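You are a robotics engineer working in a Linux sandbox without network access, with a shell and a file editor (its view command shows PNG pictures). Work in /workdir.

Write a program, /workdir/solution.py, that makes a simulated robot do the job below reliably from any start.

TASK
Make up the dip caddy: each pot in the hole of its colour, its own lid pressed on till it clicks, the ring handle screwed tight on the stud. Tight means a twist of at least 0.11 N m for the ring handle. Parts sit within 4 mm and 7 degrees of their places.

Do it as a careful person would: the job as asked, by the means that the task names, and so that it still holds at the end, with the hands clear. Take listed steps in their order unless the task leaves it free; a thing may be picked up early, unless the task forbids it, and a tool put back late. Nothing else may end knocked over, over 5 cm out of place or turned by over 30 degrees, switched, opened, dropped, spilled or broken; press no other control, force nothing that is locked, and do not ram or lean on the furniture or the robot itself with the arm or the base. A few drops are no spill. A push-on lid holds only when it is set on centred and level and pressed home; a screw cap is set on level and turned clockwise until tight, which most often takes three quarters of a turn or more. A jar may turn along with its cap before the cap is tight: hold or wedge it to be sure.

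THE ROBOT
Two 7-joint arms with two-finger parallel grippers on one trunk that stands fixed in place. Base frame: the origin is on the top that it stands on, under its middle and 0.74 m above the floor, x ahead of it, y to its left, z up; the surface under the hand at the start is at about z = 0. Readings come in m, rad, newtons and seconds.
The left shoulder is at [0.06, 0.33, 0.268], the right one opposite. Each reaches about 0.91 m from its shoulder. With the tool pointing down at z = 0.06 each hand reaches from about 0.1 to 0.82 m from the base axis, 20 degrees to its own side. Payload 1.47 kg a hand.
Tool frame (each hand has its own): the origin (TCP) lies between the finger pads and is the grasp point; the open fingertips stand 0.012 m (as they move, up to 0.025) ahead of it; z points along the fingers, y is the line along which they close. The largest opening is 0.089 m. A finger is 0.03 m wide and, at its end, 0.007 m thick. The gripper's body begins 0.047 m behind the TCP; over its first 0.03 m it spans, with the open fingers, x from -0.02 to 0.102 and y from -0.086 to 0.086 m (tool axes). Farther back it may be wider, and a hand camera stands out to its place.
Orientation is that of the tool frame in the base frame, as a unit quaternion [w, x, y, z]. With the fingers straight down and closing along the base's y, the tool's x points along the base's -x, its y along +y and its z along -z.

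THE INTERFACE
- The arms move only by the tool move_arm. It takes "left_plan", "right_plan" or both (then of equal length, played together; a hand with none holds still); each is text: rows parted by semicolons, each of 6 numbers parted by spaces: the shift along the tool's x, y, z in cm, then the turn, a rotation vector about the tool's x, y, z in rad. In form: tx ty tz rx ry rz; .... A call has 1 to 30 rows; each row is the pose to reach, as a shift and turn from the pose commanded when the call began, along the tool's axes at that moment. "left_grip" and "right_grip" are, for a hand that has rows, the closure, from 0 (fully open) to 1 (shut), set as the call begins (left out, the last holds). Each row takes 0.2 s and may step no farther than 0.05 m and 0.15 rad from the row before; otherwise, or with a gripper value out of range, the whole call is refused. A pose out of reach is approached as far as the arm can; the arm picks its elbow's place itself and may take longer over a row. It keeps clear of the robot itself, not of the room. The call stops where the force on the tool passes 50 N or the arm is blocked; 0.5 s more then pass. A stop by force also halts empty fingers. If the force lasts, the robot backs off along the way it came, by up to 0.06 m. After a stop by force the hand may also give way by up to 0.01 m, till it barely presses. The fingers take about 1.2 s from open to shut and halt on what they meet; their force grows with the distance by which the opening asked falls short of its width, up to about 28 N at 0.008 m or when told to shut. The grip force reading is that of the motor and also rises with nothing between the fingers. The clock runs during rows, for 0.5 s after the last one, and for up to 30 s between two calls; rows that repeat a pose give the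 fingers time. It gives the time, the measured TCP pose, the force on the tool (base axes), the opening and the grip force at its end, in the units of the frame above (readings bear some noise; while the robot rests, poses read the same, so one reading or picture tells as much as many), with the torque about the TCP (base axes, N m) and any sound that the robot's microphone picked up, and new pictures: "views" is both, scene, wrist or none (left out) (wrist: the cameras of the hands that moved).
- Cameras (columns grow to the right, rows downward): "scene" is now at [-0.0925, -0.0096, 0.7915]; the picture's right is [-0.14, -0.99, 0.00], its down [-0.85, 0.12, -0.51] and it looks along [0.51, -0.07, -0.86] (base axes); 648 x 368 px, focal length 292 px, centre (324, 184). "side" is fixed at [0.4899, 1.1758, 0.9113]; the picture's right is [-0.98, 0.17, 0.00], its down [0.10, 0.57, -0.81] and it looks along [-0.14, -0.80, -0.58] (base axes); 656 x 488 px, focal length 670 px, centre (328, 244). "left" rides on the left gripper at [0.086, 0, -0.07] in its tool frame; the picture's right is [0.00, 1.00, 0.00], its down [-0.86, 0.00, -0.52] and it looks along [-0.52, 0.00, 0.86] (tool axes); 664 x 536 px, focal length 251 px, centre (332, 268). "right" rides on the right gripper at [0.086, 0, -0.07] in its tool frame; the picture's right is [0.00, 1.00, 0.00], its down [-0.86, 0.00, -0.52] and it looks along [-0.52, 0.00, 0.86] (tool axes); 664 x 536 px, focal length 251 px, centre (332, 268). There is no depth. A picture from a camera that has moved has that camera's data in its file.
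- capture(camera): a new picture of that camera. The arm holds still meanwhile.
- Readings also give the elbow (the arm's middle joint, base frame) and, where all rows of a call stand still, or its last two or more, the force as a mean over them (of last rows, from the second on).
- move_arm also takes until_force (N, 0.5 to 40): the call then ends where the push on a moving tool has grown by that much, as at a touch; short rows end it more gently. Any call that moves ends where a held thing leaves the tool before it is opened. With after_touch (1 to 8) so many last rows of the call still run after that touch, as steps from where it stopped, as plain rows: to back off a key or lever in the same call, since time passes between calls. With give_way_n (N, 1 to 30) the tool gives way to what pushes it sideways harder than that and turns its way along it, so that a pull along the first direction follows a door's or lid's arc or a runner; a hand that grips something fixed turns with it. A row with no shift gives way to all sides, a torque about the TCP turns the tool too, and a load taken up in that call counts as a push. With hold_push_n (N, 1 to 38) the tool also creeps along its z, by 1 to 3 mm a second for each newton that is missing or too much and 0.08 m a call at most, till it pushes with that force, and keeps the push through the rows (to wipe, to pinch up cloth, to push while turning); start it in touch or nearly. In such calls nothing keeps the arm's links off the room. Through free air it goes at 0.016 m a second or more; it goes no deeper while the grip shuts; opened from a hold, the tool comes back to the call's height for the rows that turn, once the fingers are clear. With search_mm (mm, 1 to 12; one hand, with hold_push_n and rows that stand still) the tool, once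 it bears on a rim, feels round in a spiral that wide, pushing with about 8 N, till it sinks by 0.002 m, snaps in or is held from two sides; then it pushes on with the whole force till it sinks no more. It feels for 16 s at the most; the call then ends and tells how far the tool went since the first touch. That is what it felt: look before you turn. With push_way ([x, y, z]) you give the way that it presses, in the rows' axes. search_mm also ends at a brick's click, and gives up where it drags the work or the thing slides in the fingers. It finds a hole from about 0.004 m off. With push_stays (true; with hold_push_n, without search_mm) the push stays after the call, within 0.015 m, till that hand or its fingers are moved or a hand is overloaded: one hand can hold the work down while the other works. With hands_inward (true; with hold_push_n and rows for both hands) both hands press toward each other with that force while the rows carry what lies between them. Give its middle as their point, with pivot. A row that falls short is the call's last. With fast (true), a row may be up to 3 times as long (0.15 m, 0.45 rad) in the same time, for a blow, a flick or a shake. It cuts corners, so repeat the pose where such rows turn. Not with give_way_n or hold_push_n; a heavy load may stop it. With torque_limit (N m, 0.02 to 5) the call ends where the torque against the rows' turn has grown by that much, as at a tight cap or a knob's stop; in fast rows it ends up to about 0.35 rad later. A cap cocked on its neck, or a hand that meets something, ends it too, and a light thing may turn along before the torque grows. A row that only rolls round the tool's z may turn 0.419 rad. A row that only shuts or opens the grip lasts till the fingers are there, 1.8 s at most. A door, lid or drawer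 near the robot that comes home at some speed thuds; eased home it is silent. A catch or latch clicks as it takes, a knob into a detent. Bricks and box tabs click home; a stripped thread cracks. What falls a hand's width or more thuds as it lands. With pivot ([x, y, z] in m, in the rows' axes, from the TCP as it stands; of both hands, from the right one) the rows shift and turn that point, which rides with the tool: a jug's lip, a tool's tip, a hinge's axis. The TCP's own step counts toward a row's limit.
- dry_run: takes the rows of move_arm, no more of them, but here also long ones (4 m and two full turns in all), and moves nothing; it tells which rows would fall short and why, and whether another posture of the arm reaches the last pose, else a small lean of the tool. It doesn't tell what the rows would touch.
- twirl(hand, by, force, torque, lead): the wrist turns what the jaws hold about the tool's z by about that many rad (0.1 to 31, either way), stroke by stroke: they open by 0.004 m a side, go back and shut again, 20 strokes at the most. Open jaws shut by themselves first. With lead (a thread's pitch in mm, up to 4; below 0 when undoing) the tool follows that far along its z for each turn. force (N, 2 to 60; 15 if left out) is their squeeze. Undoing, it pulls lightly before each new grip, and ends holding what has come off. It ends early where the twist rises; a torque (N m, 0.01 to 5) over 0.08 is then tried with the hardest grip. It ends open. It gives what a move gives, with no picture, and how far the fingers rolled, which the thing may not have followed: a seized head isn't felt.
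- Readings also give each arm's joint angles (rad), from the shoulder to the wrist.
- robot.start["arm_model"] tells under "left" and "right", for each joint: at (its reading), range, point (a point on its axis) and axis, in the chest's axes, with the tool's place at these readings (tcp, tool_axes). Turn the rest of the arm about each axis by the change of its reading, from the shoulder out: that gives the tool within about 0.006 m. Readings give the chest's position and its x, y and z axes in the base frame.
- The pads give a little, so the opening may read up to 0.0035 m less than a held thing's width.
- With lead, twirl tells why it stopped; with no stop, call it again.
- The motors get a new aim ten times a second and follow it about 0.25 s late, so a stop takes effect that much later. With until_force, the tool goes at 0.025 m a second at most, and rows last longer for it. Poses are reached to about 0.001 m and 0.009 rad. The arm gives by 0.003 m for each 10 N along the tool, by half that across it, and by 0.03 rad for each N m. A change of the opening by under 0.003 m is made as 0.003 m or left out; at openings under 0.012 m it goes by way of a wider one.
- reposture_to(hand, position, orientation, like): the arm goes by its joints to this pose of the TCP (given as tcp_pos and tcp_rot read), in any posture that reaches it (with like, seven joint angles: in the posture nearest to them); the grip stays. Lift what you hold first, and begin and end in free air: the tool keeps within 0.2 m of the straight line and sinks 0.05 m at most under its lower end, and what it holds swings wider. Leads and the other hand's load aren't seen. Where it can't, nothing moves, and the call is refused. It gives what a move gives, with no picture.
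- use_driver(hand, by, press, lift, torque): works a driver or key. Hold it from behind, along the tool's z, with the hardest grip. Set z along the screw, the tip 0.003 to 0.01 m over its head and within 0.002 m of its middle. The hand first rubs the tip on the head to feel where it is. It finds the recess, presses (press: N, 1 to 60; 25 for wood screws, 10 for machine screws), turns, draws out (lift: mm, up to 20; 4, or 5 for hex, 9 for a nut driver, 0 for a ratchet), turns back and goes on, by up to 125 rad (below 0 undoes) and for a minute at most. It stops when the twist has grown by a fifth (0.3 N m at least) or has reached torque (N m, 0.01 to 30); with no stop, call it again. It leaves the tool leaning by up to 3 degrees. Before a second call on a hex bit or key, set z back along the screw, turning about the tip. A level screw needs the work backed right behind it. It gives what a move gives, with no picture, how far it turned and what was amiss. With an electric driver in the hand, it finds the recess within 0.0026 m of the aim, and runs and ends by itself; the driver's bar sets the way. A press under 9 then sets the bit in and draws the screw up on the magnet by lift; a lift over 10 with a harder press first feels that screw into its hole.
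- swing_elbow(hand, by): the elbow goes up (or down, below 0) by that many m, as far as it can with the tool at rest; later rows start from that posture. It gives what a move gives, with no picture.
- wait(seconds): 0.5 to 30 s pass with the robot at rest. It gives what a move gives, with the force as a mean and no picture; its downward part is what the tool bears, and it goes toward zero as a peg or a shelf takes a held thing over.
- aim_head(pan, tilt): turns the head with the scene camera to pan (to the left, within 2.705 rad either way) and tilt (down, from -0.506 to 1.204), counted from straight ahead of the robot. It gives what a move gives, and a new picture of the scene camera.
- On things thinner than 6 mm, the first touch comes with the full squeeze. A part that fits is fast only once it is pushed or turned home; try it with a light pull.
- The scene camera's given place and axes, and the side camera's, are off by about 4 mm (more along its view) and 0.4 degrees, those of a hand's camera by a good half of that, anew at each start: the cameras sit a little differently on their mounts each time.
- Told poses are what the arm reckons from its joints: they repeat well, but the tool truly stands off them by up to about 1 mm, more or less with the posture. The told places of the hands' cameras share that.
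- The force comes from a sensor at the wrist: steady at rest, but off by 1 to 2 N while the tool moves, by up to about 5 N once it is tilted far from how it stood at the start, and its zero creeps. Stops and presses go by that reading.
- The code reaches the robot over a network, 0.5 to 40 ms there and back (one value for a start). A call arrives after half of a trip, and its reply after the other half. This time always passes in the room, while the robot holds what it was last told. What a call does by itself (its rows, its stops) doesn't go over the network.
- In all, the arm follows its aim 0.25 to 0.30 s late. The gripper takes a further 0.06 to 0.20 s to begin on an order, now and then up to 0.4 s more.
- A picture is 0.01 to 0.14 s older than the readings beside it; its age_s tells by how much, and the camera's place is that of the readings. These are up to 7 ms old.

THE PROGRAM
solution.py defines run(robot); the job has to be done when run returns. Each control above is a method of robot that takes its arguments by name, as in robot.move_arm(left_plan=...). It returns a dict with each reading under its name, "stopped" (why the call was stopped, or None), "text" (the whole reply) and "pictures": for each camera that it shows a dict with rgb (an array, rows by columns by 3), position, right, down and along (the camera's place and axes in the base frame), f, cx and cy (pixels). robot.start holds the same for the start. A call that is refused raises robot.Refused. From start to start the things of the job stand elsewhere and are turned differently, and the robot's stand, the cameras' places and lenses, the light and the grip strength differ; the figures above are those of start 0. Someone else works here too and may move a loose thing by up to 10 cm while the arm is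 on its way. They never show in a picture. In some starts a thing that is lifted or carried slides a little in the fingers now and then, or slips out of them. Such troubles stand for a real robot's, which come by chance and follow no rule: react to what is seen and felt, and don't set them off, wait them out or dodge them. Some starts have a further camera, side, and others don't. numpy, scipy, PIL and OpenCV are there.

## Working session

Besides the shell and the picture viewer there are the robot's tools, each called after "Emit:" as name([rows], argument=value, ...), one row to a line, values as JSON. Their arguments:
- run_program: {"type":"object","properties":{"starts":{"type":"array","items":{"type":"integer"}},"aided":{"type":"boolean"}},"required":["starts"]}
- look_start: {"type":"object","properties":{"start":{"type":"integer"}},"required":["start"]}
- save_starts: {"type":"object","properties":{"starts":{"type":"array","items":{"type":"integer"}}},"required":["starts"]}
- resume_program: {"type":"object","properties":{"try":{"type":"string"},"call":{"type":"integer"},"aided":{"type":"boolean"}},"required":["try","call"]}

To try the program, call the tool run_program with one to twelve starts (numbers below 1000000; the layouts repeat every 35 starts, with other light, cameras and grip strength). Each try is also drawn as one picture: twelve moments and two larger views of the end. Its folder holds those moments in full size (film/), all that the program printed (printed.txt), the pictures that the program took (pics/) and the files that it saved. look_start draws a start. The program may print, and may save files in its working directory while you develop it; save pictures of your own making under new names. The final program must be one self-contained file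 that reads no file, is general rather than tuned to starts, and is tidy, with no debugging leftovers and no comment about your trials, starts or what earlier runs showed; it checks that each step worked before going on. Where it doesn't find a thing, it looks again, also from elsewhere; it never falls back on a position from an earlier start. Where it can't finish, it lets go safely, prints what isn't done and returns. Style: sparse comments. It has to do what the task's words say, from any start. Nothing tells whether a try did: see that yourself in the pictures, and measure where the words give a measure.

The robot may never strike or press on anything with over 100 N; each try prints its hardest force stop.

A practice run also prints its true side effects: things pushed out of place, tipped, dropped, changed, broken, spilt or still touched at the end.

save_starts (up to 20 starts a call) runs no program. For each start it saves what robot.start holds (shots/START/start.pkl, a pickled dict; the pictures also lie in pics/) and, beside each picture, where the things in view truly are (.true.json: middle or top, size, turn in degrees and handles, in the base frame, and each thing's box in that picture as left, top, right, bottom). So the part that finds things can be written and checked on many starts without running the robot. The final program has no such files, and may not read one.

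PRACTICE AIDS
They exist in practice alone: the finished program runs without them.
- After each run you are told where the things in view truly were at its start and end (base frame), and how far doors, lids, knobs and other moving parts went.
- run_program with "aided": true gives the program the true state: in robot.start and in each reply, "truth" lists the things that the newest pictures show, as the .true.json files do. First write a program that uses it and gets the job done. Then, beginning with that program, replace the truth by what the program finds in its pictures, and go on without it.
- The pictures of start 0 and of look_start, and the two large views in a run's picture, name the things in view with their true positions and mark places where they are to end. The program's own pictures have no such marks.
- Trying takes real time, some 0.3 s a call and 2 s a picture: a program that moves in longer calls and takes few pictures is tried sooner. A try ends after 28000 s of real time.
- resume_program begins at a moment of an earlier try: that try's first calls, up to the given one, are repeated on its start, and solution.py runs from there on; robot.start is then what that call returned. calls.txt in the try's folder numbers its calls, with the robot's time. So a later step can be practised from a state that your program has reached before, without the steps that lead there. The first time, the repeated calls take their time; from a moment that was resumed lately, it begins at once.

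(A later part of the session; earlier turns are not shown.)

```bash
cd /workdir && cat dev/src/c_motion.py
```

```text
# A state of a hand is (x, y, z, heading, pitch): the fingers close along a level line, the camera
# stands out towards the heading, and a positive pitch tips the fingers towards the heading.
PITCHES = np.radians([0, -12, 12, -24, 24, 36, 48])
HOVER = 0.06
WRIST = 0.247
PARKED_JOINTS = [-1.4, 0.14, 0.0, 1.74, 0.0, 1.26, 0.0]


def frame(state):
    """The tool's axes as columns, for one state or for rows of them."""
    heading, pitch = np.asarray(state)[..., 3], np.asarray(state)[..., 4, None]
    ahead = unit(heading)
    return np.stack([ahead * np.cos(pitch) + UP * np.sin(pitch), unit(heading - np.pi / 2),
                     ahead * np.sin(pitch) - UP * np.cos(pitch)], -1)


def state_for(point, in_tool, heading, pitch):
    """The state that brings a point of the tool frame to a point of the base frame."""
    state = np.array([0, 0, 0, heading, pitch], float)
    state[:3] = point - frame(state) @ in_tool
    return state


def shifted(state, shift):
    return state + np.r_[shift, 0, 0]


def raised(state, height):
    return shifted(state, UP * height)


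def tip_ahead(width):
    return np.interp(width, [0.01, 0.03, 0.05, 0.06, 0.075, 0.089], [0.025, 0.0245, 0.0225, 0.0207, 0.017, 0.012])


def pinch_state(point, width, heading, pitch):
    """Fingers shut to width on an upright thing, with their lowest edge as high as point."""
    slope = abs(np.sin(pitch))
    inset = min(0.015, 0.0015 / max(slope, 1e-6))
    on_tip = np.array([-np.sign(pitch) * (0.015 - inset), 0, tip_ahead(width)])
    return state_for(point + UP * inset * slope, on_tip, heading, pitch)


def hand_spheres(width):
    """The fingers, and the rest of the hand, as rows of x, y, z, radius in the tool frame."""
    tip, half = tip_ahead(width), width / 2
    fingers = [(x, side * (half + thick), tip - back, 0) for x in np.linspace(-0.015, 0.015, 5) for side in (-1, 1)
               for back, thick in ((0, 0), (0, 0.007), (0.014, 0.013), (0.038, 0.028))]
    body = [(x, y * (half + 0.042), z, 0) for x in (-0.02, 0.02) for y in np.linspace(-1, 1, 7) for z in (-0.047, -0.077)]
    body += [(x, y, z, 0) for x in (0.05, 0.076, 0.102) for y in (-0.025, 0, 0.025) for z in (-0.047, -0.075, -0.1)]
    body += [(0, y, -0.11, 0.04) for y in (-0.025, 0.025)] + [(0, 0, z, 0.05) for z in (-0.16, -0.21, -0.26)]
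    return np.array(fingers), np.array(body)


def between(start, end, step, turn=0.12):
    """States from just after start to end along a straight line."""
    count = max(np.linalg.norm(end[:3] - start[:3]) / step, np.linalg.norm(end[3:] - start[3:]) / turn, 1)
    return np.linspace(start, end, int(np.ceil(count)) + 1)[1:]


def thinned(start, path, step, turn):
    """As few states of a dense path as keep the steps within the limits and the corners in place."""
    path = np.vstack([start, path])
    kept, last = [], 0
    for i in range(1, len(path) - 1):
        way = path[i + 1] - path[last]
        share = (i - last) / (i + 1 - last)
        bend = np.linalg.norm(np.cross(path[i, :3] - path[last, :3], way[:3])) / (np.linalg.norm(way[:3]) + 1e-9)
        if np.linalg.norm(way[:3]) > step or np.linalg.norm(way[3:]) > turn or bend * share > 0.003:
            kept.append(i)
            last = i
    return path[kept + [len(path) - 1]]


class Link:
    """The robot with its newest readings and the sounds heard."""

    def __init__(self, robot):
        self.robot = robot
        self.readings = dict(robot.start)
        self.sounds = []

    def call(self, control, **arguments):
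        try:
            reply = getattr(self.robot, control)(**arguments)
        except self.robot.Refused as refusal:
            raise Trouble(f"{control} was refused: {refusal}") from refusal
        self.readings.update(reply)
        if reply.get("heard"):
            self.sounds.append(str(reply["heard"]))
        return reply


class Arm:
    def __init__(self, name, link, scene):
        self.name, self.link, self.scene = name, link, scene
        self.side = 1 if name == "left" else -1
        self.shoulder = SHOULDERS[name]
        self.load = self.load_foot = None
        self.load_seen = False
        self.load_pitch = self.load_spin = self.width_asked = 0.0
        self.load_spheres = np.zeros((0, 4))
        self.parked = False
        self.hopeless = set()
        self.failures = []
        self.heading = self.bearing(self.position) + self.side * self.read("joint angles")[6]

    def read(self, what):
        return np.array(self.link.readings[f"{self.name}_{what}"], float)

    @property
    def position(self):
        return self.read("tcp_pos")

    @property
    def axes(self):
        return Rotation.from_quat(np.roll(self.read("tcp_rot"), -1)).as_matrix()

    @property
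    def width(self):
        return float(self.read("width"))

    @property
    def state(self):
        axes = self.axes
        heading = self.heading + wrap(np.arctan2(axes[0, 1], -axes[1, 1]) - self.heading)
        return np.r_[self.position, heading, np.arctan2(axes[:, 2] @ unit(heading), -axes[2, 2])]

    def bearing(self, point):
        return np.arctan2(point[1] - self.shoulder[1], point[0] - self.shoulder[0])

    def to_polar(self, state):
        bearing = self.bearing(state)
        return np.array([np.hypot(*(state[:2] - self.shoulder[:2])), bearing, state[2], state[3] - bearing, state[4]])

    def from_polar(self, polar):
        reach, bearing, z, twist, pitch = np.asarray(polar).T
        return np.stack([self.shoulder[0] + reach * np.cos(bearing), self.shoulder[1] + reach * np.sin(bearing),
                         z, bearing + twist, pitch], -1)

    def headings(self, point, step=15, through=0.0):
        """Headings that the wrist's range allows over a point."""
        bearing = self.bearing(point)
        twists = wrap(through - bearing) + np.radians(np.arange(-360, 361, step))
        return bearing + twists[np.abs(twists) <= np.radians(200)]

    def strain(self, state):
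        """How awkward a state is for the arm; infinite where it is out of reach."""
        wrist = state[:3] - WRIST * frame(state)[:, 2]
        near, far = np.hypot(*(wrist - self.shoulder)[:2]), np.linalg.norm(wrist - self.shoulder)
        other = np.hypot(*(wrist - self.shoulder * (1, -1, 1))[:2])
        if near < 0.188 or far > 0.715 or other < 0.14:
            return np.inf
        twist = abs(state[3] - self.bearing(state))
        failures = sum(np.hypot(*(state - other)[:2]) < 0.025 and abs(state[3] - other[3]) < 0.6 for other in self.failures)
        return (0.15 * twist + 1.2 * max(twist - 2.0, 0) + failures
                + 8 * (max(0.24 - near, 0) + max(far - 0.58, 0) + max(0.24 - other, 0)))

    def clearance(self, path, width=None, skip=(), load=None):
        """The least distance between the arm and the room along a path."""
        path = np.atleast_2d(path)
        fingers, body = hand_spheres(self.width if width is None else width)
        spheres = np.vstack([body, fingers, self.load_spheres if load is None else load])
        axes = frame(path)
        points = path[:, None, :3] + np.einsum("nij,kj->nki", axes, spheres[:, :3])
        wrist = path[:, :3] - WRIST * axes[:, :, 2]
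        inward = self.shoulder + 0.15 * UP - wrist
        inward /= np.linalg.norm(inward, axis=1, keepdims=True)
        forearm = wrist[:, None] + inward[:, None] * np.array([0.076, 0.15, 0.23])[:, None]
        return min((self.scene.gap(points, skip) - spheres[:, 3]).min(),
                   (points[:, :len(body), 2] - body[:, 3]).min() - 0.005,
                   self.scene.furniture_gap(forearm).min() - 0.06, forearm[..., 2].min() - 0.07)

    def routes(self, start, goal, width=None, skip=(), load=None):
        """Paths that swing round the arm's column and keep clear of the room, the short ones first."""
        margin = min(0.01, *(self.clearance(end, width, skip, load) - 0.002 for end in (start, goal)))
        a, b = self.to_polar(start), self.to_polar(goal)
        paths = []
        for level, hub in itertools.product((0, 0.12, 0.17, 0.24, 0.31), (None, 0.3, 0.4, 0.22)):
            if 0 < level <= min(a[2], b[2]):
                continue
            high = [np.r_[end[:2], max(end[2], level), end[3:]] for end in (a, b)]
            inner = [np.r_[hub, end[1:]] for end in high if hub]
            corners = [a, high[0], *inner, high[1], b]
            legs = [np.linspace(p, q, 2 + int(np.linalg.norm((q - p) * (1, 0.6, 1, 0.25, 0.25)) / 0.006))[1:]
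                    for p, q in zip(corners, corners[1:]) if np.any(p != q)]
            paths.append(self.from_polar(np.vstack(legs or [b[None]])))
        for path in sorted(paths, key=len):
            if self.clearance(path[::-3], width, skip, load) >= margin:
                yield path

    def rows(self, path, lead_in=False):
        """The plan for a path; a lead-in parts the first step where the tool has been pushed askew."""
        axes, rows = self.axes, [np.zeros(6)]
        for state in path:
            turn = Rotation.from_matrix(axes.T @ frame(state)).as_rotvec()
            other = turn * (1 - 2 * np.pi / max(np.linalg.norm(turn), 1e-9))
            turn = min(turn, other, key=lambda option: np.linalg.norm(option - rows[-1][3:]))
            rows.append(np.r_[100 * (state[:3] - self.position) @ axes, turn])
        parts = 1 + lead_in * int(max(np.linalg.norm(rows[1][:3]) / 4.9, np.linalg.norm(rows[1][3:]) / 0.145))
        rows = [*np.linspace(rows[0], rows[1], parts + 1)[1:], *rows[2:]]
        return {f"{self.name}_plan": "; ".join(" ".join(f"{value:.4f}" for value in row) for row in rows)}

    def rehearse(self, *paths):
        """What a dry run has against these paths, played one after the other; empty if nothing."""
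        rows = thinned(self.state, np.vstack(paths), 0.15, 0.6)
        if len(rows) > 30:
            rows = rows[np.linspace(0, len(rows) - 1, 30).round().astype(int)]
        try:
            text = self.link.robot.dry_run(**self.rows(rows))["text"]
        except self.link.robot.Refused as refusal:
            return str(refusal)
        return text if "fall short" in text else ""

    def plan(self, goal, then=(), start=None, after=(), **hand):
        """A path to goal from which the paths of then can be played, or None."""
        end = tuple(np.round(then[-1][-1] if then else goal, 3))
        if end in self.hopeless:
            return None
        for path in itertools.islice(self.routes(self.state if start is None else start, goal, **hand), 4):
            objection = self.rehearse(*after, path, *then)
            if not objection:
                return path
            if "no clear posture" in objection:
                self.hopeless.add(end)
                break
        return None

    def nearest(self, path):
        turn = np.abs(wrap(path[:, 3:] - self.state[3:])).sum(1)
        return np.argmin(np.linalg.norm(path[:, :3] - self.position, axis=1) + 0.05 * turn)

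    def follow(self, path, **options):
        """Plays a path and tells why it stopped early, if it did."""
        self.parked = False
        for first in range(0, len(path), 27):
            rows = path[first:first + 27]
            reply = self.link.call("move_arm", **self.rows(rows, lead_in=True), **options)
            self.heading = rows[self.nearest(rows), 3]
            self.feel_load()
            if reply["stopped"]:
                return reply["stopped"]
        return None

    def feel_load(self):
        if self.load and self.width < self.width_asked + 0.001:
            part = self.load
            self.forget_load()
            raise Moved(f"{part} slipped out of the fingers")

    def misses(self, state, shift=0.004, turn=0.05):
        error = self.state - state
        return np.linalg.norm(error[:3]) > shift or np.abs(error[3:]).max() > turn

    def travel(self, path, retrace=True):
        """Plays a path to its end, or else goes back the way it came."""
        step, start = 0.028 if self.load else 0.042, self.state
        stopped = self.follow(thinned(start, path, step, 0.125))
        if not stopped and self.misses(path[-1]) and not self.misses(path[-1], 0.015, 0.1):
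            stopped = self.follow(path[-1:])
        if stopped or self.misses(path[-1]):
            self.failures.append(path[-1])
            if retrace:
                back = np.vstack([start, path])[self.nearest(path)::-1]
                self.follow(thinned(self.state, np.vstack([between(self.state, back[0], 0.006, 0.03), back]), step, 0.125))
            raise Blocked(f"the {self.name} hand did not get there: {stopped or 'it fell short'}")

    def slide(self, goal):
        self.travel(between(self.state, goal, 0.006, 0.03), retrace=False)

    def go(self, goal, then=(), path=None):
        """Travels to goal if there is a way; tells whether it got there."""
        path = self.plan(goal, then) if path is None else path
        try:
            if path is not None:
                self.travel(path)
        except Blocked:
            return False
        return path is not None

    def lower(self, goal, force, gently=0.012):
        """Goes over goal and down to it, gently for the last stretch; tells whether it touched on the way."""
        over = np.r_[goal[:2], self.position[2], goal[3:]]
        slow = raised(goal, min(gently, over[2] - goal[2]))
        path = np.vstack([between(self.state, over, 0.005), between(over, slow, 0.005), between(slow, goal, 0.0015)])
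        stopped = self.follow(path, until_force=force)
        touched = "as much as was asked" in (stopped or "")
        if not touched and (stopped or self.misses(goal)):
            self.failures.append(goal)
            raise Blocked(f"the {self.name} hand did not get down: {stopped or 'it fell short'}")
        return touched

    def nudge(self, shift):
        """A small step from the commanded pose, which keeps up a push."""
        row = " ".join(f"{value:.4f}" for value in 100 * shift @ self.axes) + " 0 0 0"
        return self.link.call("move_arm", **{f"{self.name}_plan": row})["stopped"]

    def twist(self, angle, step=0.15, rest=0, **options):
        """Rolls the tool clockwise about its own axis, from the commanded pose."""
        turns = list(np.linspace(0, angle, int(abs(angle) / step) + 2)[1:]) + [angle] * rest
        start = self.state[3]
        plan = "; ".join(f"0 0 0 0 0 {turn:.4f}" for turn in turns)
        stopped = self.link.call("move_arm", **{f"{self.name}_plan": plan}, **options)["stopped"]
        self.heading = start - angle / 2
        return stopped

    def grip(self, width):
        self.width_asked, closure = width, float(np.clip(1 - width / 0.089, 0, 1))
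        self.link.call("move_arm", **{f"{self.name}_plan": "0 0 0 0 0 0", f"{self.name}_grip": closure})
        return self.width

    def take(self, part, pitch):
        """Notes that the fingers hold a part, which is upright when the tool has this pitch."""
        spheres = part.spheres()
        self.load, self.load_pitch = part, pitch
        self.load_spin = self.state[3] - part.yaw
        self.load_foot = (part.foot - self.position) @ self.axes
        self.load_spheres = np.c_[(spheres[:, :3] - self.position) @ self.axes, spheres[:, 3]]
        part.foot = None

    def forget_load(self):
        self.load, self.load_spheres = None, np.zeros((0, 4))

    def park(self):
        """Swings the arm out to its own side, where it leaves the table to the other arm and the head."""
        if not self.parked:
            self.parked = any(self.go(self.from_polar([reach, self.side * 1.4, 0.27, 0, 0])) for reach in (0.52, 0.42, 0.32))
        if not self.parked:
            raise Trouble(f"the {self.name} arm finds no way out to its side")

    def reset(self):
        """Parks the arm in its usual posture, as rows may have wound it up or folded its wrist over."""
        with contextlib.suppress(Trouble):
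            self.park()
            if np.abs(self.read("joint angles") - PARKED_JOINTS).max() > 0.9:
                self.link.call("reposture_to", hand=self.name, position=self.position.tolist(),
                               orientation=self.read("tcp_rot").tolist(), like=PARKED_JOINTS)
```

```bash
cd /workdir && cat dev/src/a_scene.py
```

```text
"""Make up the dip caddy: pots into their holes, lids pressed on, the ring handle screwed tight."""
import contextlib
import copy
import itertools
from dataclasses import dataclass, field, replace

import cv2
import numpy as np
from scipy import ndimage
from scipy.optimize import least_squares, linear_sum_assignment
from scipy.spatial.transform import Rotation

COLOURS = ("white", "red", "green", "orange", "brown", "yellow")

# Sizes of the parts, m.
POT_R, POT_H, DIP_R, DIP_H = 0.0245, 0.040, 0.0227, 0.0378
POT_EDGES = [(0.0195, -0.0005), (0.0219, 0.0205), (0.0231, 0.0311)]  # radius and height of the base and the label's edges
LID_R, LID_H, LID_EDGE = 0.0277, 0.010, 0.0083
CADDY_HALF, CADDY_TOP, HOLE_FLOOR = np.array([0.092, 0.128]), 0.0243, 0.006
HOLES = np.array([(x, y) for x in (0.044, -0.044) for y in (0.08, 0.0, -0.08)])
HOLE_R, COLLAR_R = 0.0234, 0.0306
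LID_RESTING, LID_HOME = 0.041, 0.039
STUD_R, STUD_TOP, KNOB_RESTING = 0.0045, 0.037, 0.029
KNOB_R, KNOB_H, SHAFT_R = 0.0158, 0.0163, 0.003
RING_R, WIRE_R, RING_AT, HANDLE_H, HANDLE_DROOP = 0.0215, 0.0027, 0.101, 0.126, np.radians(7)
LEAFLET_HALF, LEAFLET_H, LEAFLET_LEAN = np.array([0.097, 0.21]), 0.265, np.radians(63)

SHOULDERS = {"left": np.array([0.06, 0.33, 0.268]), "right": np.array([0.06, -0.33, 0.268])}
UP = np.array([0.0, 0.0, 1.0])


class Trouble(Exception):
    """A step did not work."""


class Blocked(Trouble):
    """An arm did not get where it was sent."""


class Moved(Trouble):
    """A part is not where it was seen."""


def unit(angle):
    return np.stack([np.cos(angle), np.sin(angle), np.zeros_like(angle)], -1)


def wrap(angle):
    return (angle + np.pi) % (2 * np.pi) - np.pi


def turned(xy, angle):
    c, s = np.cos(angle), np.sin(angle)
    return np.asarray(xy) @ np.array([[c, s], [-s, c]])


def to_world(pose, xy, z):
    """Points given in the frame of a thing at pose (x, y, yaw)."""
    flat = turned(xy, pose[2]) + pose[:2]
    return np.concatenate([flat, np.broadcast_to(z, flat.shape[:-1])[..., None]], -1)


def to_local(pose, points):
    return turned(np.asarray(points)[..., :2] - pose[:2], -pose[2])


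def cylinder_gap(points, centre, radius, top):
    aside = np.hypot(points[..., 0] - centre[0], points[..., 1] - centre[1]) - radius
    return np.maximum(aside, points[..., 2] - top)


def box_gap(points, pose, half, top):
    aside = np.abs(to_local(pose, points)) - half
    flat = np.linalg.norm(np.maximum(aside, 0), axis=-1) + np.minimum(aside.max(-1), 0)
    return np.maximum(flat, points[..., 2] - top)


def rod_gap(points, start, end, radius):
    way = np.subtract(end, start)
    share = np.clip((points - start) @ way / (way @ way), 0, 1)
    return np.linalg.norm(points - start - share[..., None] * way, axis=-1) - radius


@dataclass(eq=False)
class Part:
    """A pot, a lid or the handle. Its foot is the middle of its underside."""
    kind: str
    colour: str = "ring"
    foot: np.ndarray = None
    yaw: float = 0.0
    lying: bool = False
    done: bool = False
    missed_at: list = field(default_factory=list)

    def __str__(self):
        return f"the {self.colour} {self.kind}"

    @property
    def radius(self):
        return {"pot": POT_R, "lid": LID_R, "handle": KNOB_R}[self.kind]

    @property
    def height(self):
        return {"pot": POT_H, "lid": LID_H, "handle": HANDLE_H}[self.kind]

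    @property
    def axis(self):
        if not self.lying:
            return UP
        return unit(self.yaw) * np.cos(HANDLE_DROOP) - UP * np.sin(HANDLE_DROOP)

    @property
    def section(self):
        """Two directions across the axis; the first is level."""
        level = unit(self.yaw + np.pi / 2)
        return np.array([level, np.cross(self.axis, level)])

    def spheres(self):
        """The room that the part needs while carried, as rows of x, y, z, radius; it may slide down in the fingers."""
        if self.kind == "handle":
            along = np.array([0.01, 0.04, 0.06, RING_AT])
            return np.c_[self.foot + along[:, None] * self.axis, [0.017, 0.005, 0.005, 0.025]]
        rim = self.foot - 0.008 * UP + self.radius * unit(np.linspace(0, 2 * np.pi, 12, endpoint=False))
        return np.c_[rim, np.zeros(len(rim))]

    def solid(self):
        """The corners of a prism round the part."""
        rim = unit(np.linspace(0, 2 * np.pi, 16, endpoint=False))[:, :2] @ self.section
        top = max(self.radius, RING_R + WIRE_R) * rim + self.height * self.axis
        return self.foot + np.vstack([self.radius * rim, top])

    def gap(self, points):
        if self.lying:
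            return rod_gap(points, self.foot + 0.01 * self.axis, self.foot + RING_AT * self.axis, 0.025)
        radius = max(self.radius, 0.025 if self.kind == "handle" else 0)
        return cylinder_gap(points, self.foot, radius, self.foot[2] + self.height)


class Scene:
    """Where the things are, as far as they have been seen."""

    def __init__(self):
        self.pots = {colour: Part("pot", colour) for colour in COLOURS}
        self.lids = {colour: Part("lid", colour) for colour in COLOURS}
        self.handle = Part("handle", lying=True)
        self.parts = [*self.pots.values(), *self.lids.values(), self.handle]
        self.caddy = None
        self.holes = {}
        self.leaflet = None

    def set_caddy(self, pose):
        for part in self.parts:
            if part.foot is not None and self.on_caddy(part.foot):
                part.foot = to_world(pose, to_local(self.caddy, part.foot), part.foot[2])
        self.caddy = pose

    def hole(self, colour):
        return to_world(self.caddy, self.holes[colour], HOLE_FLOOR)

    def on_caddy(self, points):
        return (np.abs(to_local(self.caddy, points)) < CADDY_HALF).all(-1)

    def in_place(self, part):
        """Whether a pot stands in its hole, a lid lies over it, or the handle is on the stud."""
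        place = self.caddy if part.kind == "handle" else self.hole(part.colour)
        return part.foot is not None and np.linalg.norm((part.foot - place)[:2]) < 0.0055

    def furniture_gap(self, points):
        """Distance to the leaflet and to the wall behind it, less a margin."""
        if self.leaflet is None:
            return np.maximum(0.36 - points[..., 0], points[..., 2] - LEAFLET_H)
        ahead = to_local(self.leaflet, points)[..., 0] + LEAFLET_HALF[0]
        face = points[..., 2] * np.cos(LEAFLET_LEAN) - ahead * np.sin(LEAFLET_LEAN)
        leaflet = np.maximum(box_gap(points, self.leaflet, LEAFLET_HALF, LEAFLET_H), face) - 0.008
        return np.minimum(leaflet, self.leaflet[0] + LEAFLET_HALF[0] + 0.01 - points[..., 0])

    @staticmethod
    def robot_gap(points):
        """Distance to the arms' columns and the head's mast."""
        gaps = [cylinder_gap(points, (0.005, 0), 0.052, 0.08),
                box_gap(points, np.array([-0.015, 0, 0]), (0.09, 0.025), 0.11),
                rod_gap(points, (0, 0, 0.1), (-0.12, 0, 0.75), 0.022)]
        for shoulder in SHOULDERS.values():
            gaps += [cylinder_gap(points, shoulder, 0.063, 0.012), cylinder_gap(points, shoulder, 0.047, 0.32),
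                     box_gap(points, np.array([shoulder[0] - 0.06, shoulder[1], 0]), (0.035, 0.028), 0.06)]
        return np.min(gaps, 0)

    def gap(self, points, skip=()):
        """Distance from each point to the nearest thing other than the table."""
        gaps = [self.furniture_gap(points), self.robot_gap(points)]
        if self.caddy is not None:
            gaps += [box_gap(points, self.caddy, CADDY_HALF, CADDY_TOP),
                     cylinder_gap(points, self.caddy, STUD_R, STUD_TOP)]
        gaps += [part.gap(points) for part in self.parts if part.foot is not None and part not in skip]
        return np.min(gaps, 0)
```

```bash
cd /workdir && sed -n 1,330p dev/src/b_vision.py
```

```text
# Colours as multiples of the table's.
TINTS = {
    "pot": dict(white=(1.19, 1.20, 1.08), red=(1.02, 0.37, 0.30), green=(0.53, 0.79, 0.35),
                orange=(1.12, 0.64, 0.30), brown=(0.52, 0.35, 0.27), yellow=(1.15, 1.02, 0.32)),
    "lid": dict(white=(1.17, 1.20, 1.25), red=(1.01, 0.38, 0.37), green=(0.41, 0.75, 0.48),
                orange=(1.14, 0.75, 0.30), brown=(0.52, 0.40, 0.33), yellow=(1.15, 1.10, 0.38))}
# A face with more fine contrast than this bears a lid's lettering.
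LETTERING = dict(white=0.11, red=0.12, green=0.12, orange=0.06, brown=0.12, yellow=0.06)
TABLE_MIDDLE, TABLE_HALF = np.array([0.26, 0.0]), np.array([0.44, 0.95])


def tint_cost(colour, tint, ceiling):
    """How far a colour is from a tint under some shade and some glare, in a picture that clips at ceiling."""
    shade, glare = np.meshgrid(np.geomspace(0.4, 2, 25), np.linspace(0, 0.9, 16) ** 2)
    shown = np.minimum((shade[..., None] * np.power(tint, 2.2) + glare[..., None]) ** (1 / 2.2), ceiling)
    return np.min((((shown - colour) / 0.04) ** 2).sum(-1) + (np.log(shade) / 0.5) ** 2 + glare / 0.2)


def level_grid(centre, half, step, z):
    x, y = (middle + np.arange(-reach, reach, step) for middle, reach in zip(centre[:2], np.broadcast_to(half, 2)))
    return np.stack(np.broadcast_arrays(x[:, None], y, z), -1)


def peaks(score, least, apart):
    """Indices of a map's local maxima, the best first."""
    score = np.nan_to_num(score)
    found = np.argwhere((score == ndimage.maximum_filter(score, apart)) & (score > least))
    return [tuple(index) for index in found[np.argsort(-score[tuple(found.T)])]]


def edge_field(image):
    """For each pixel, a complex number: twice the angle of its gradient, of size about 1 on a clear edge."""
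    smooth = cv2.GaussianBlur(image, (5, 5), 0.8)
    slope = np.nan_to_num(cv2.Sobel(smooth, -1, 1, 0) + 1j * cv2.Sobel(smooth, -1, 0, 1)) / 8
    energy = (np.abs(slope) ** 2).sum(-1)
    around = np.maximum(energy, 1.5 * cv2.GaussianBlur(energy, (0, 0), 1.5))
    return (slope ** 2).sum(-1) / (around + 0.018 ** 2)


# An outline has rows of a point, its tangent, and the change of colour from its left to its right.
ANY, PALER, GREYER = np.zeros(3), np.full(3, 0.58), np.array([-1, -1, 2])


def circle(centre, radius, change=ANY, count=48, plane=np.eye(3)[:2]):
    angle = np.linspace(0, 2 * np.pi, count, endpoint=False)
    outward, tangent = unit(angle)[:, :2] @ plane, unit(angle + np.pi / 2)[:, :2] @ plane
    return np.c_[centre + radius * outward, tangent, np.tile(change, (count, 1))]


def line(start, end, count, change=ANY):
    return np.c_[np.linspace(start, end, count), np.tile(np.r_[end - start, change], (count, 1))]


def tube_outline(spine, radius, eye):
    aside = np.cross(spine[:, 3:6], eye - spine[:, :3])
    aside = np.pad(radius * aside / np.linalg.norm(aside, axis=1, keepdims=True), ((0, 0), (0, 6)))
    return np.vstack([spine + aside, spine - aside])


def silhouette(corners, picture, change, count=32):
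    """The outline of a convex solid."""
    hull = corners[cv2.convexHull(picture.project(corners).astype(np.float32), clockwise=True, returnPoints=False).ravel()]
    sides = np.roll(hull, -1, 0) - hull
    ends = np.r_[0, np.linalg.norm(sides, axis=1).cumsum()]
    share, side = np.modf(np.interp(np.arange(count) / count * ends[-1], ends, np.arange(len(ends))))
    side = side.astype(int)
    return np.c_[hull[side] + share[:, None] * sides[side], sides[side], np.tile(change, (count, 1))]


def drum_outline(foot, axis, radius, height, eye):
    """The rims of a solid cylinder as far as they show from eye."""
    sight = eye - foot - axis * ((eye - foot) @ axis)
    plane = np.array([sight, np.cross(axis, sight)]) / np.linalg.norm(sight)
    facing = circle(0, 1)[:, 0] * np.linalg.norm(sight) > 1.3 * radius
    return np.vstack([circle(foot + along * axis, radius, plane=plane)[facing | (side * ((eye - foot) @ axis - along) > 0)]
                      for along, side in ((0, -1), (height, 1))])


def disc_outline(kind, foot, picture):
    if kind == "lid":
        return drum_outline(foot - 0.0008 * UP, UP, LID_R, LID_EDGE + 0.0008, picture.eye)
    # The rim hides the near edge of the dip, so that the edge seen is higher there.
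    bearing = np.arctan2(*(picture.eye - foot)[1::-1])
    plane = np.array([unit(bearing) + 0.055 * UP, unit(bearing + np.pi / 2)])
    face = picture.colours(circle(foot + DIP_H * UP, DIP_R / 2)[:, :3])
    bleached = (face > picture.ceiling * (0.96, 0.96, 0.8)).all(1).sum() > np.isfinite(face[:, 0]).sum() / 2
    return circle(foot + DIP_H * UP, DIP_R, -PALER if bleached else GREYER, plane=plane)


def pot_outline(foot, picture):
    """A pot from close by: its dip, and what the rim leaves in view of its base, its label and its sides."""
    sight = picture.eye - foot
    bearing = np.arctan2(sight[1], sight[0])
    plane = np.array([unit(bearing), unit(bearing + np.pi / 2)])
    (base, low), (waist, high) = POT_EDGES[:2]
    facing = np.clip((base + (waist - base) * (sight[2] - low) / (high - low)) / np.hypot(*sight[:2]), -1, 1)
    edges = [circle(foot + z * UP, radius, plane=plane)[circle(0, 1)[:, 0] > facing] for radius, z in POT_EDGES]
    sides = [line(foot + base * way, foot + waist * way + high * UP, 7)[1:]
             for way in unit(bearing + np.arccos(facing) * np.array([1, -1]))]
    rim = np.vstack([circle(foot + z * UP, POT_R)[:, :3] for z in (POT_H - 0.003, POT_H)])
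    wall = [row for row in np.vstack(edges + sides) if not picture.covers(rim, row[:3])]
    return np.vstack([disc_outline("pot", foot, picture), *wall])


def caddy_outline(pose, eye):
    corners = to_world(pose, CADDY_HALF * [(1, 1), (-1, 1), (-1, -1), (1, -1)], 0)
    sides = []
    for start, end in zip(corners, np.roll(corners, -1, 0)):
        top = UP * CADDY_TOP * (np.cross(end - start, eye - start)[2] > 0)
        sides.append(line(start + top, end + top, 34, PALER)[2:-2])
    return np.vstack(sides + [circle(hole, radius, change, 24) for hole in to_world(pose, HOLES, CADDY_TOP)
                              for radius, change in ((HOLE_R, PALER), (COLLAR_R, -PALER))])


def knob_outline(handle, picture):
    rims = [circle(handle.foot + along * handle.axis, KNOB_R, plane=handle.section)[:, :3] for along in (0, KNOB_H)]
    return silhouette(np.vstack(rims), picture, PALER)


def stem_outline(handle, eye):
    foot, axis = handle.foot, handle.axis
    ring = circle(foot + RING_AT * axis, RING_R, count=18, plane=np.array([axis, unit(handle.yaw + handle.lying * np.pi / 2)]))
    return np.vstack([tube_outline(line(foot + 0.03 * axis, foot + 0.072 * axis, 10), SHAFT_R, eye),
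                      tube_outline(ring, WIRE_R, eye)])


def turned_outline(outline, pivot, angle):
    points = to_world(np.r_[pivot[:2], angle], outline[:, :2] - pivot[:2], outline[:, 2])
    return np.c_[points, turned(outline[:, 3:5], angle), outline[:, 5:]]


def leaflet_corners(pose):
    low = LEAFLET_HALF * [(-1, 1), (-1, -1)]
    high = low[::-1] + (LEAFLET_H / np.tan(LEAFLET_LEAN), 0)
    return np.vstack([to_world(pose, low, 0), to_world(pose, high, LEAFLET_H)])


def leaflet_outline(pose):
    corners = leaflet_corners(pose)
    return np.vstack([line(start, end, 16)[1:-1] for start, end in zip(corners, np.roll(corners, -1, 0))])


def hand_solids(width):
    """What a hand's camera sees of the hand, as convex solids in the tool frame."""
    tip, half = tip_ahead(width), width / 2
    sections = ((tip - 0.001, 0.001, 0.007), (tip - 0.03, 0.001, 0.012), (tip - 0.045, 0, 0.022), (-0.047, -0.002, 0.04))
    fingers = [[(x, side * (half + y), z) for x in (-0.015, 0.015) for z, *ys in pair for y in ys]
               for side in (-1, 1) for pair in zip(sections, sections[1:])]
    return np.array(fingers + [list(itertools.product((-0.03, 0.02), (-0.1, 0.1), (-0.043, -0.07)))])


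class Picture:
    """A picture whose colours are multiples of the table's; they are NaN where the view is blocked."""

    def __init__(self, camera, data, mount):
        self.camera = camera
        rgb = data["rgb"].astype(np.float32)
        some = rgb[:400:3, ::3].reshape(-1, 3) + 1
        hue, table = some / some.mean(1, keepdims=True), np.array([1.04, 1.02, 0.94])
        for tolerance in (0.08, 0.04):
            pale = (np.abs(hue - table / table.mean()).max(1) < tolerance) & (some.mean(1) > 110)
            table = np.median(some[pale], axis=0) if pale.sum() > 100 else 170 * table / table.mean()
        self.rgb, self.ceiling = rgb / table.astype(np.float32), 254 / table
        self.field = edge_field(self.rgb)
        self.focal, self.centre = data["f"], np.array([data["cx"], data["cy"]]) - 0.5
        self.told_eye = np.array(data["position"], float)
        self.told_axes = Rotation.from_matrix(np.c_[data["right"], data["down"], data["along"]]).as_matrix()
        self.remount(mount)

    def remount(self, mount):
        """Corrects the camera's place by a shift and a turn in its own axes."""
        self.eye = self.told_eye + self.told_axes @ mount[:3]
        self.axes = self.told_axes @ Rotation.from_rotvec(mount[3:]).as_matrix()
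        return self

    def without(self, solids):
        """A copy in which convex solids, each given by its corners, block the view."""
        other = copy.copy(self)
        blocked = np.zeros(self.rgb.shape[:2], np.uint8)
        for corners in solids:
            cv2.fillConvexPoly(blocked, self.hull(corners), 1)
        other.rgb = np.where(cv2.dilate(blocked, np.ones((5, 5)))[..., None], np.float32(np.nan), self.rgb)
        return other

    def project(self, points):
        seen = (points - self.eye) @ self.axes
        return self.centre + self.focal * seen[..., :2] / np.maximum(seen[..., 2:], 0.01)

    def hull(self, corners):
        """The pixels that bound a convex solid, as far as it lies before the camera."""
        depth = (corners - self.eye) @ self.axes[:, 2] - 0.01
        ahead = depth > 0
        if not ahead.any():
            return np.full((3, 1, 2), -99, np.int32)
        share = (depth[ahead, None] / (depth[ahead, None] - depth[~ahead]))[..., None]
        cuts = (1 - share) * corners[ahead, None] + share * corners[~ahead]
        return cv2.convexHull(self.project(np.vstack([corners[ahead], *cuts])).round().astype(np.int32))

    def covers(self, corners, point):
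        return cv2.pointPolygonTest(self.hull(corners), tuple(self.project(point)), False) >= 0

    def pixel_size(self, point):
        return np.linalg.norm(point - self.eye) / self.focal

    def reaches(self, point, slack):
        """Shrinking ranges, in pixels, in which to look for the edges of a thing that may be off by slack."""
        first = max(slack / self.pixel_size(point), 3)
        return np.geomspace(first, 1.5, int(np.log(first) / 0.5) + 1)

    def pixels(self, uv):
        u, v = uv.reshape(len(uv), -1, 2).clip(-9, 9999).astype(np.float32).transpose(2, 0, 1)
        return cv2.remap(self.rgb, u, v, cv2.INTER_LINEAR, borderValue=(np.nan,) * 3).reshape(*uv.shape[:-1], 3)

    def colours(self, points):
        return self.pixels(self.project(points))

    def trace(self, outline):
        """Where an outline lies in the picture, and its normals there."""
        uv = self.project(outline[..., :3])
        way = self.project(outline[..., :3] + 1e-4 * outline[..., 3:6]) - uv
        return uv, np.stack([-way[..., 1], way[..., 0]], -1) / (np.linalg.norm(way, axis=-1, keepdims=True) + 1e-12)

    def agreement(self, outline):
        """How well the picture's edges run along each point of an outline; NaN where that is not seen."""
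        uv, normal = self.trace(outline)
        index = np.round(uv).clip(0, np.array(self.field.shape[::-1]) - 1)
        u, v = np.moveaxis(index.astype(int), -1, 0)
        along = (self.field[v, u] * (normal[..., 0] - 1j * normal[..., 1]) ** 2).real
        return np.where((np.abs(index - uv).max(-1) < 1) & np.isfinite(self.rgb[v, u, 0]), along, np.nan)

    def edges(self, outline, reach):
        """For each point of an outline: the nearest strong edge within reach pixels, normal, weight, and if it is in view."""
        uv, normal = self.trace(outline)
        steps = np.arange(-reach - 1, reach + 1.1, 0.5)
        profile = self.pixels(uv[:, None] + steps[:, None] * normal[:, None])
        slope = 2 * ndimage.gaussian_filter1d(profile, 1.3, axis=1, order=1, mode="nearest")
        change = outline[:, None, 6:]
        strength = np.where(change.any(-1), (slope * change).sum(-1), np.linalg.norm(slope, axis=-1))
        strength = np.nan_to_num(strength).clip(0)
        before, here, after = strength[:, :-2], strength[:, 1:-1], strength[:, 2:]
        merit = np.sqrt(here) * np.exp(-(steps[1:-1] / reach) ** 2) * (here >= before) * (here > after)
        best = np.arange(len(uv)), merit.argmax(1)
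        offset = steps[1:-1][best[1]] + 0.25 * (before - after)[best] / np.minimum(before - 2 * here + after, -1e-9)[best]
        seen = np.isfinite(profile).all((1, 2))
        weight = np.clip(here[best] / 0.03 - 0.25, 0, 1) * (merit[best] > 0) * seen
        return uv + offset.clip(-reach - 1, reach + 1)[:, None] * normal, normal, weight, seen

    def roundness(self, grid, radius):
        """How well edges follow a circle round each point of a level grid."""
        view = self.colours(grid)
        radius = radius / (grid[1, 0, 0] - grid[0, 0, 0])
        steps = np.arange(-int(radius) - 3, int(radius) + 4)
        offset = steps + 1j * steps[:, None]
        ring = np.exp(-(np.abs(offset) - radius) ** 2 / 1.2)
        kernel, field = ring * np.exp(2j * np.angle(offset)) / ring.sum(), edge_field(view)
        score = cv2.filter2D(field.real.astype(float), -1, kernel.real) + cv2.filter2D(field.imag.astype(float), -1, kernel.imag)
        seen = cv2.filter2D(np.isfinite(view[..., 0]).astype(float), -1, ring / ring.sum())
        return np.where(np.isfinite(view[..., 0]), score / np.maximum(seen, 0.7), 0)

    def darkness(self, points):
        return np.clip((0.8 - self.colours(points).max(-1)) / 0.25, 0, 1)


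def fit(model, guess, spread, reaches, in_view=0.7):
    """Draws the (picture, outline) pairs of model(params) onto the edges seen; gives params and the share that match."""
    params = np.array(guess, float)

    def misses(trial):
        return ((np.vstack([picture.project(outline[:, :3]) for picture, outline in model(trial)]) - uv) * normal).sum(1)

    for reach in reaches:
        edges = [picture.edges(outline, reach) for picture, outline in model(params)]
        uv, normal, weight, seen = map(np.concatenate, zip(*edges))
        miss, step = misses(params), np.zeros(len(params))
        slopes = np.array([misses(params + 1e-3 * change) - miss for change in np.diag(spread)]) / 1e-3
        for _ in range(6):
            pull = slopes * weight / (1 + ((miss + step @ slopes) / (reach / 4)) ** 2)
            step = -np.linalg.solve(pull @ slopes.T + np.eye(len(params)), pull @ miss + (params - guess) / spread)
        params += step * spread
    along = np.concatenate([np.where(outline[:, 6:].any(1), 1, picture.agreement(outline)) for picture, outline in model(params)])
    match = along.clip(0) * np.exp(-((miss + step @ slopes) / 1.2) ** 2) * weight
    return params, np.nansum(match) / max(seen.sum(), in_view * len(seen))


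def fit_shift(picture, outline, spread, slack, aways=(0,), ups=(0,), in_view=0.7):
    """The shift that draws an outline onto the edges seen, and the share that match.

    The spread counts away from the eye, across and up; the fit is tried from each of the shifts away and up.
    """
    middle = outline[:, :3].mean(0)
    away = np.arctan2(*(middle - picture.eye)[1::-1])
    ways = np.array([unit(away), unit(away + np.pi / 2), UP])
    fits = [fit(lambda trial: [(picture, outline + np.r_[trial @ ways, np.zeros(6)])], np.array([far, 0, up]),
                np.array(spread), picture.reaches(middle, slack), in_view) for far in aways for up in ups]
    shift, match = max(fits, key=lambda found: found[1] - 15 * np.linalg.norm(found[0]))
    return shift @ ways, match


def mean_of(maps):
    maps = np.array(maps)
    return np.nansum(maps, 0) / np.maximum(np.isfinite(maps).sum(0), 1), np.isfinite(maps).any(0)


def fit_caddy(pictures, guess, spread=(0.01, 0.01, 0.05), reaches=(6, 4, 2.5, 1.5)):
    return fit(lambda pose: [(picture, caddy_outline(pose, picture.eye)) for picture in pictures],
               guess, np.array(spread), reaches, 0.15)


def seek_caddy(pictures, middle, half):
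    """The dark slab in an area that best shows the caddy's outline: its pose, and the share that matches."""
    grid = level_grid(middle, half, 0.005, CADDY_TOP)
    dark, seen = mean_of([picture.darkness(grid) for picture in pictures])
    yaws, around = np.radians(np.arange(-90, 90, 4)), level_grid((0, 0), 0.1925, 0.005, 0) + 0.0025
    scores = []
    for yaw in yaws:
        gap = box_gap(around - UP, np.array([0, 0, yaw]), CADDY_HALF, 0)
        slab, margin = gap < 0, (gap > 0.008) & (gap < 0.035)
        scores.append(cv2.filter2D((dark - 0.4) * seen, -1, slab / slab.sum() - margin / margin.sum()))
    fits = [fit_caddy(pictures, np.r_[grid[i, j, :2], yaws[k]]) for k, i, j in peaks(np.array(scores), 0.2, 9)[:4]]
    return max(fits, key=lambda found: found[1], default=(None, 0))


def seek_leaflet(pictures, caddy):
    """The pose behind the caddy at which the leaflet's outline shows best, and the share of it that matches."""
    grid = level_grid(caddy[:2] + (0.3, 0), (0.2, 0.3), 0.006, 0)
    options = []
    for yaw in np.radians(np.arange(-14, 15, 2)):
        outlines = leaflet_outline(np.array([0, 0, yaw]))[::2] + np.pad(grid, ((0, 0), (0, 0), (0, 6)))[:, :, None]
```

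```bash
cd /workdir && sed -n 331,600p dev/src/b_vision.py
```

```text
        score = np.nansum(pictures[-1].agreement(outlines), -1)
        options += [(score[index], np.r_[grid[index][:2], yaw]) for index in peaks(score, 0, 5)[:3]]
    fits = [fit(lambda pose: [(picture, leaflet_outline(pose)) for picture in pictures], guess, np.array([0.01, 0.01, 0.03]),
                (5, 3, 2), 0.1) for _, guess in sorted(options, key=lambda option: -option[0])[:8]]
    return max(fits, key=lambda found: found[1], default=(None, 0))


@dataclass(eq=False)
class Sighting:
    """Something like a part in one picture, with the log odds for each colour that it may have."""
    picture: Picture
    part: Part
    odds: dict

    @property
    def height(self):
        return {"pot": DIP_H, "lid": LID_EDGE, "handle": 0.005}[self.part.kind]

    def apply(self, part):
        part.foot, part.lying = self.part.foot, self.part.lying
        part.yaw = self.part.yaw if part.lying else part.yaw + wrap(2 * (self.part.yaw - part.yaw)) / 2


def sight_discs(picture, kind, grid, allowed):
    """Pots or lids that stand on the allowed points of a level grid."""
    radius, top = (DIP_R, DIP_H) if kind == "pot" else (LID_R, LID_EDGE)
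    roundness = picture.roundness(grid + top * UP, radius) * allowed
    for index in peaks(roundness, 0.38, 9)[:24]:
        foot = grid[index]
        aways = (0, -0.003, 0.003) if picture.pixel_size(foot) < 0.001 else (0,)
        shift, match = fit_shift(picture, disc_outline(kind, foot, picture), (0.005, 0.005, 1e-6), 0.0022, aways)
        face = picture.colours(level_grid(foot + shift, 0.0145, 0.0007, foot[2] + top))
        seen = np.isfinite(face[..., 0])
        if seen.mean() > 0.6:
            colour = np.median(face[seen], 0)
            grey = np.where(seen, face.mean(-1), colour.mean())
            lettering = np.percentile(np.abs(grey - ndimage.median_filter(grey, 13)), 96)
            close, odds = np.interp(picture.pixel_size(foot), (0.001, 0.002), (1, 0.7)), {}
            for name, tint in TINTS[kind].items():
                lidlike = 5.5 * close * np.log(np.clip(lettering / (close * LETTERING[name]), 0.45, 2.2))
                odds[name] = (7 * roundness[index] + 12 * match - 3.8 * np.sqrt(tint_cost(colour, tint, picture.ceiling)) - 8.3
                              + (lidlike if kind == "lid" else -lidlike))
            yield Sighting(picture, Part(kind, foot=foot + shift), odds)


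def guess_handle(picture, spot, lying):
    """The handle whose knob shows at a spot and whose stem agrees best with the picture."""
    ray = spot + KNOB_R * UP - picture.eye
    knob = picture.eye + ray * ((KNOB_R - 0.001 if lying else KNOB_H / 2) - picture.eye[2]) / ray[2]
    handles = [Part("handle", yaw=yaw, lying=lying) for yaw in np.radians(range(0, 360, 3) if lying else range(0, 180, 9))]
    for handle in handles:
        handle.foot = knob - KNOB_H / 2 * handle.axis
    stems = np.array([stem_outline(handle, picture.eye) for handle in handles])
    return handles[np.nansum(picture.agreement(stems), -1).argmax()]


def sight_handles(picture, grid, allowed, expected):
    """Dark knobs with a shaft and a ring, lying or standing on the allowed points of a level grid."""
    dark = np.nan_to_num(picture.darkness(grid + KNOB_R * UP), nan=0.3)
    step = grid[1, 0, 0] - grid[0, 0, 0]
    blob = cv2.GaussianBlur(dark, (0, 0), 0.006 / step) - cv2.GaussianBlur(dark, (0, 0), 0.03 / step)
    for index in peaks(blob * allowed, 0.3, 11)[:6]:
        guesses = [guess_handle(picture, grid[index], lying) for lying in (True, False)]
        if expected.foot is not None and np.linalg.norm((expected.foot - grid[index])[:2]) < 0.025:
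            guesses.append(replace(expected))
        for handle in guesses:
            shift, knob_match = fit_shift(picture, knob_outline(handle, picture), (0.005, 0.005, 1e-6), 0.004, (0, -0.005, 0.005))
            handle.foot = handle.foot + shift
            knob = handle.foot + KNOB_H / 2 * handle.axis
            outline = np.vstack([knob_outline(handle, picture), stem_outline(handle, picture.eye)])
            turn, match = fit(lambda trial: [(picture, turned_outline(outline, knob, trial[0]))], np.zeros(1),
                              np.array([0.1]), picture.reaches(knob, 0.003))
            handle.yaw += turn[0]
            handle.foot = knob - KNOB_H / 2 * handle.axis
            odds = 12 * knob_match + 28 * match + 5 * blob[index] - (22 if handle.lying else 25.5)
            yield Sighting(picture, handle, {"ring": odds})


def sight_load(picture, load):
    """How far a held part is from where it was thought to be; None where it does not show upright."""
    steps = 0.003 * np.arange(-3, 4)
    if load.kind == "handle":
        shift, match = fit_shift(picture, knob_outline(load, picture), (0.002, 0.001, 0.0007), 0.002, steps, (0,), 0.4)
        return shift if match > 0.6 else None
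    if load.kind == "pot":
        outline, aways, ups, lead = pot_outline(load.foot, picture), steps[1:-1], np.r_[-0.012, steps], 0.11
    else:
        outline, aways, ups, lead = disc_outline("lid", load.foot, picture), steps, steps, 0.15
    shift, match = fit_shift(picture, outline, (0.002, 0.001, 0.0008), 0.002, steps[2:-2], (0,), 0.4)
    slide, better = fit_shift(picture, outline, (0.002, 0.001, 0.002), 0.002, aways, ups, 0.4)
    if better > match + lead:
        return slide if better > 0.4 else None
    return shift if match > 0.3 else None


def identify(sightings, parts):
    """The best sighting of each part that shows; what one part accounts for is not used for another."""
    def near(seen, foot):
        return foot is not None and np.linalg.norm(foot - seen.part.foot) < 0.02

    found = {}
    while True:
        options = []
        for part in (part for part in parts if part not in found):
            odds = {seen: seen.odds[part.colour] + 4 * near(seen, part.foot) for seen in sightings if seen.part.kind == part.kind}
            likely = [seen for seen in odds if odds[seen] > 0]
            for first in likely:
                group = [seen for seen in likely if near(seen, first.part.foot)]
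                best = max(group, key=lambda seen: np.sqrt(odds[seen]) / seen.picture.pixel_size(seen.part.foot))
                misses = sum(near(first, foot) for foot in part.missed_at)
                options.append((sum(odds[seen] for seen in group) / 4 ** misses, odds[best], part, best))
        if not options:
            return found
        *_, part, found[part] = max(options, key=lambda option: option[:2])
        solid = found[part].part.solid()
        sightings = [seen for seen in sightings if not seen.picture.covers(solid, seen.part.foot + seen.height * UP)]


class Eyes:
    """Takes pictures and keeps the scene up to date."""

    def __init__(self, link, scene):
        self.link, self.scene = link, scene
        self.mounts = {camera: np.zeros(6) for camera in ("left", "right", "scene")}
        self.anchor = None

    def capture(self, camera):
        return Picture(camera, self.link.call("capture", camera=camera)["pictures"][camera], self.mounts[camera])

    def look_down(self, pan):
        """A picture from the scene camera, turned to the table if it rides on the head."""
        with contextlib.suppress(Trouble):
            self.link.call("aim_head", pan=pan, tilt=1.15)
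        return self.capture("scene")

    def look(self, arm):
        """A picture from a hand, less the hand and its load; finds how the load sits in the fingers."""
        picture = self.capture(arm.name).without(arm.position + hand_solids(arm.width) @ arm.axes.T)
        if arm.load is None:
            return picture
        load = replace(arm.load, foot=arm.position + arm.axes @ arm.load_foot, yaw=arm.state[3] - arm.load_spin)
        if abs(arm.state[4] - arm.load_pitch) < 0.05:
            shift = sight_load(picture, load)
            arm.load_seen = shift is not None
            if arm.load_seen:
                load.foot = load.foot + shift
                arm.load_foot = (load.foot - arm.position) @ arm.axes
        return picture.without([load.solid()])

    def less_leaflet(self, picture):
        return picture.without([] if self.scene.leaflet is None else [leaflet_corners(self.scene.leaflet)])

    def bare(self, picture):
        """The picture less the parts and the leaflet, which hide the caddy."""
        solids = [part.solid() for part in self.scene.parts if part.foot is not None]
        solids = [np.maximum(solid, (-9, -9, CADDY_TOP)) if self.scene.on_caddy(solid[0]) else solid for solid in solids]
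        return self.less_leaflet(picture).without(solids)

    def locate_caddy(self, pictures):
        pose, match = seek_caddy(pictures, TABLE_MIDDLE, TABLE_HALF)
        if match < 0.15:
            raise Trouble("the caddy is nowhere to be seen")
        self.fix_caddy(pose)

    def follow_caddy(self, picture):
        """Seeks the caddy round its place in a picture from the head, and tells whether it has been moved."""
        pose, match = seek_caddy([self.less_leaflet(picture)], self.anchor, 0.33)
        if match < 0.4:
            return False
        pose[2] = self.anchor[2] + wrap(2 * (pose[2] - self.anchor[2])) / 2
        moved = (np.abs(pose - self.anchor) > (0.008, 0.008, 0.04)).any()
        if moved:
            self.fix_caddy(pose)
        return moved

    def fix_caddy(self, pose):
        self.anchor = pose
        self.scene.set_caddy(pose)

    def read_collars(self, pictures):
        """Gives each hole the colour of its collar."""
        costs = []
        for hole in to_world(self.scene.caddy, HOLES, CADDY_TOP):
            collar = circle(hole, (HOLE_R + COLLAR_R) / 2)[:, :3]
            views = [picture for picture in pictures if np.isfinite(picture.colours(collar)).mean() > 0.5]
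            views.sort(key=lambda view: view.pixel_size(hole))
            costs.append([sum(np.sqrt(tint_cost(np.nanmedian(view.colours(collar), 0), TINTS["lid"][name], view.ceiling))
                              for view in views[:4]) for name in COLOURS])
        self.scene.holes = {COLOURS[name]: HOLES[hole] for hole, name in zip(*linear_sum_assignment(costs))}

    def calibrate(self, camera, pictures):
        """Finds how a camera sits on its mount from its views of the caddy."""
        views = [self.bare(picture) for picture in pictures if picture.camera == camera]
        free = 1e-6 if camera == "scene" else 0.01
        spread = np.r_[free, free, 5 * free, np.repeat((0.004, 0.007) if camera == "scene" else (0.002, 0.004), 3)]
        found, match = fit(lambda trial: [(view.remount(trial[3:]), caddy_outline(trial[:3], view.eye)) for view in views],
                           np.r_[self.scene.caddy, np.zeros(6)], spread, (12, 7, 4, 2.5, 1.5, 1.5)[2 * (camera == "scene"):], 0.1)
        if match < 0.55:
            raise Trouble(f"the {camera} camera's views of the caddy do not agree")
        self.fix_caddy(found[:3])
        self.mounts[camera] = found[3:]
        for picture in pictures:
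            picture.remount(self.mounts[picture.camera])

    def locate_leaflet(self, pictures):
        pose, match = seek_leaflet(pictures, self.scene.caddy)
        if match > 0.2:
            self.scene.leaflet = pose

    def check_caddy(self, picture):
        """Weighs one close picture against the caddy's measured pose; false if it shows the caddy to be gone."""
        view, reaches = [self.bare(picture)], picture.reaches(np.r_[self.anchor[:2], 0], 0.0025)
        if np.isfinite(view[0].colours(caddy_outline(self.anchor, picture.eye)[:, :3])).mean() < 0.15:
            return True
        pose, match = fit_caddy(view, self.anchor, (0.0015, 0.0015, 0.01), reaches)
        if match < 0.64:
            guesses = self.anchor + level_grid((0, 0), 0.01, 0.004, 0).reshape(-1, 3) + (0.002, 0.002, 0)
            pose, match = max((fit_caddy(view, guess, reaches=reaches) for guess in guesses), key=lambda found: found[1])
        if match < 0.55:
            return False
        if np.linalg.norm((pose - self.anchor) * (1, 1, 0.1)) > 0.003:
            self.anchor = pose
        self.scene.set_caddy((pose + self.anchor) / 2)
        return True

    def sightings(self, picture):
        scene, picture = self.scene, self.less_leaflet(picture)
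        area = (picture.eye, 0.32, 0.0015) if picture.eye[2] < 0.3 else (TABLE_MIDDLE, TABLE_HALF, 0.0025)
        table = level_grid(*area, 0)
        free = (box_gap(table - UP, scene.caddy, CADDY_HALF, 0) > 0.01) & (scene.robot_gap(table) > 0.01)
        found = [*sight_discs(picture, "pot", table, free), *sight_discs(picture, "lid", table, free)]
        if not scene.handle.done:
            found += sight_handles(picture, table, free, scene.handle)
        for kind, level in (("pot", HOLE_FLOOR), ("lid", LID_RESTING)):
            grid = level_grid(scene.caddy, 0.18, area[2], level)
            found += sight_discs(picture, kind, grid, scene.on_caddy(grid))
        return found

    def take_stock(self, pictures):
        """Finds anew all the parts that are not done with."""
        found = identify([seen for picture in pictures for seen in self.sightings(picture)], self.scene.parts)
        for part in self.scene.parts:
            if not part.done:
                part.foot = None
                if part in found:
                    found[part].apply(part)

    def find(self, part, picture):
        """Looks for a part in a close picture, and corrects the places of its neighbours."""
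        found = identify(self.sightings(picture), self.scene.parts)
        for other, seen in found.items():
            near = other.foot is not None and np.linalg.norm(other.foot - seen.part.foot) < 0.02
            if other is part or (near and not other.done and picture.pixel_size(other.foot) < 0.001):
                seen.apply(other)
        if part not in found and not part.done:
            part.missed_at.append(part.foot)
            part.foot = None
        return part in found
```

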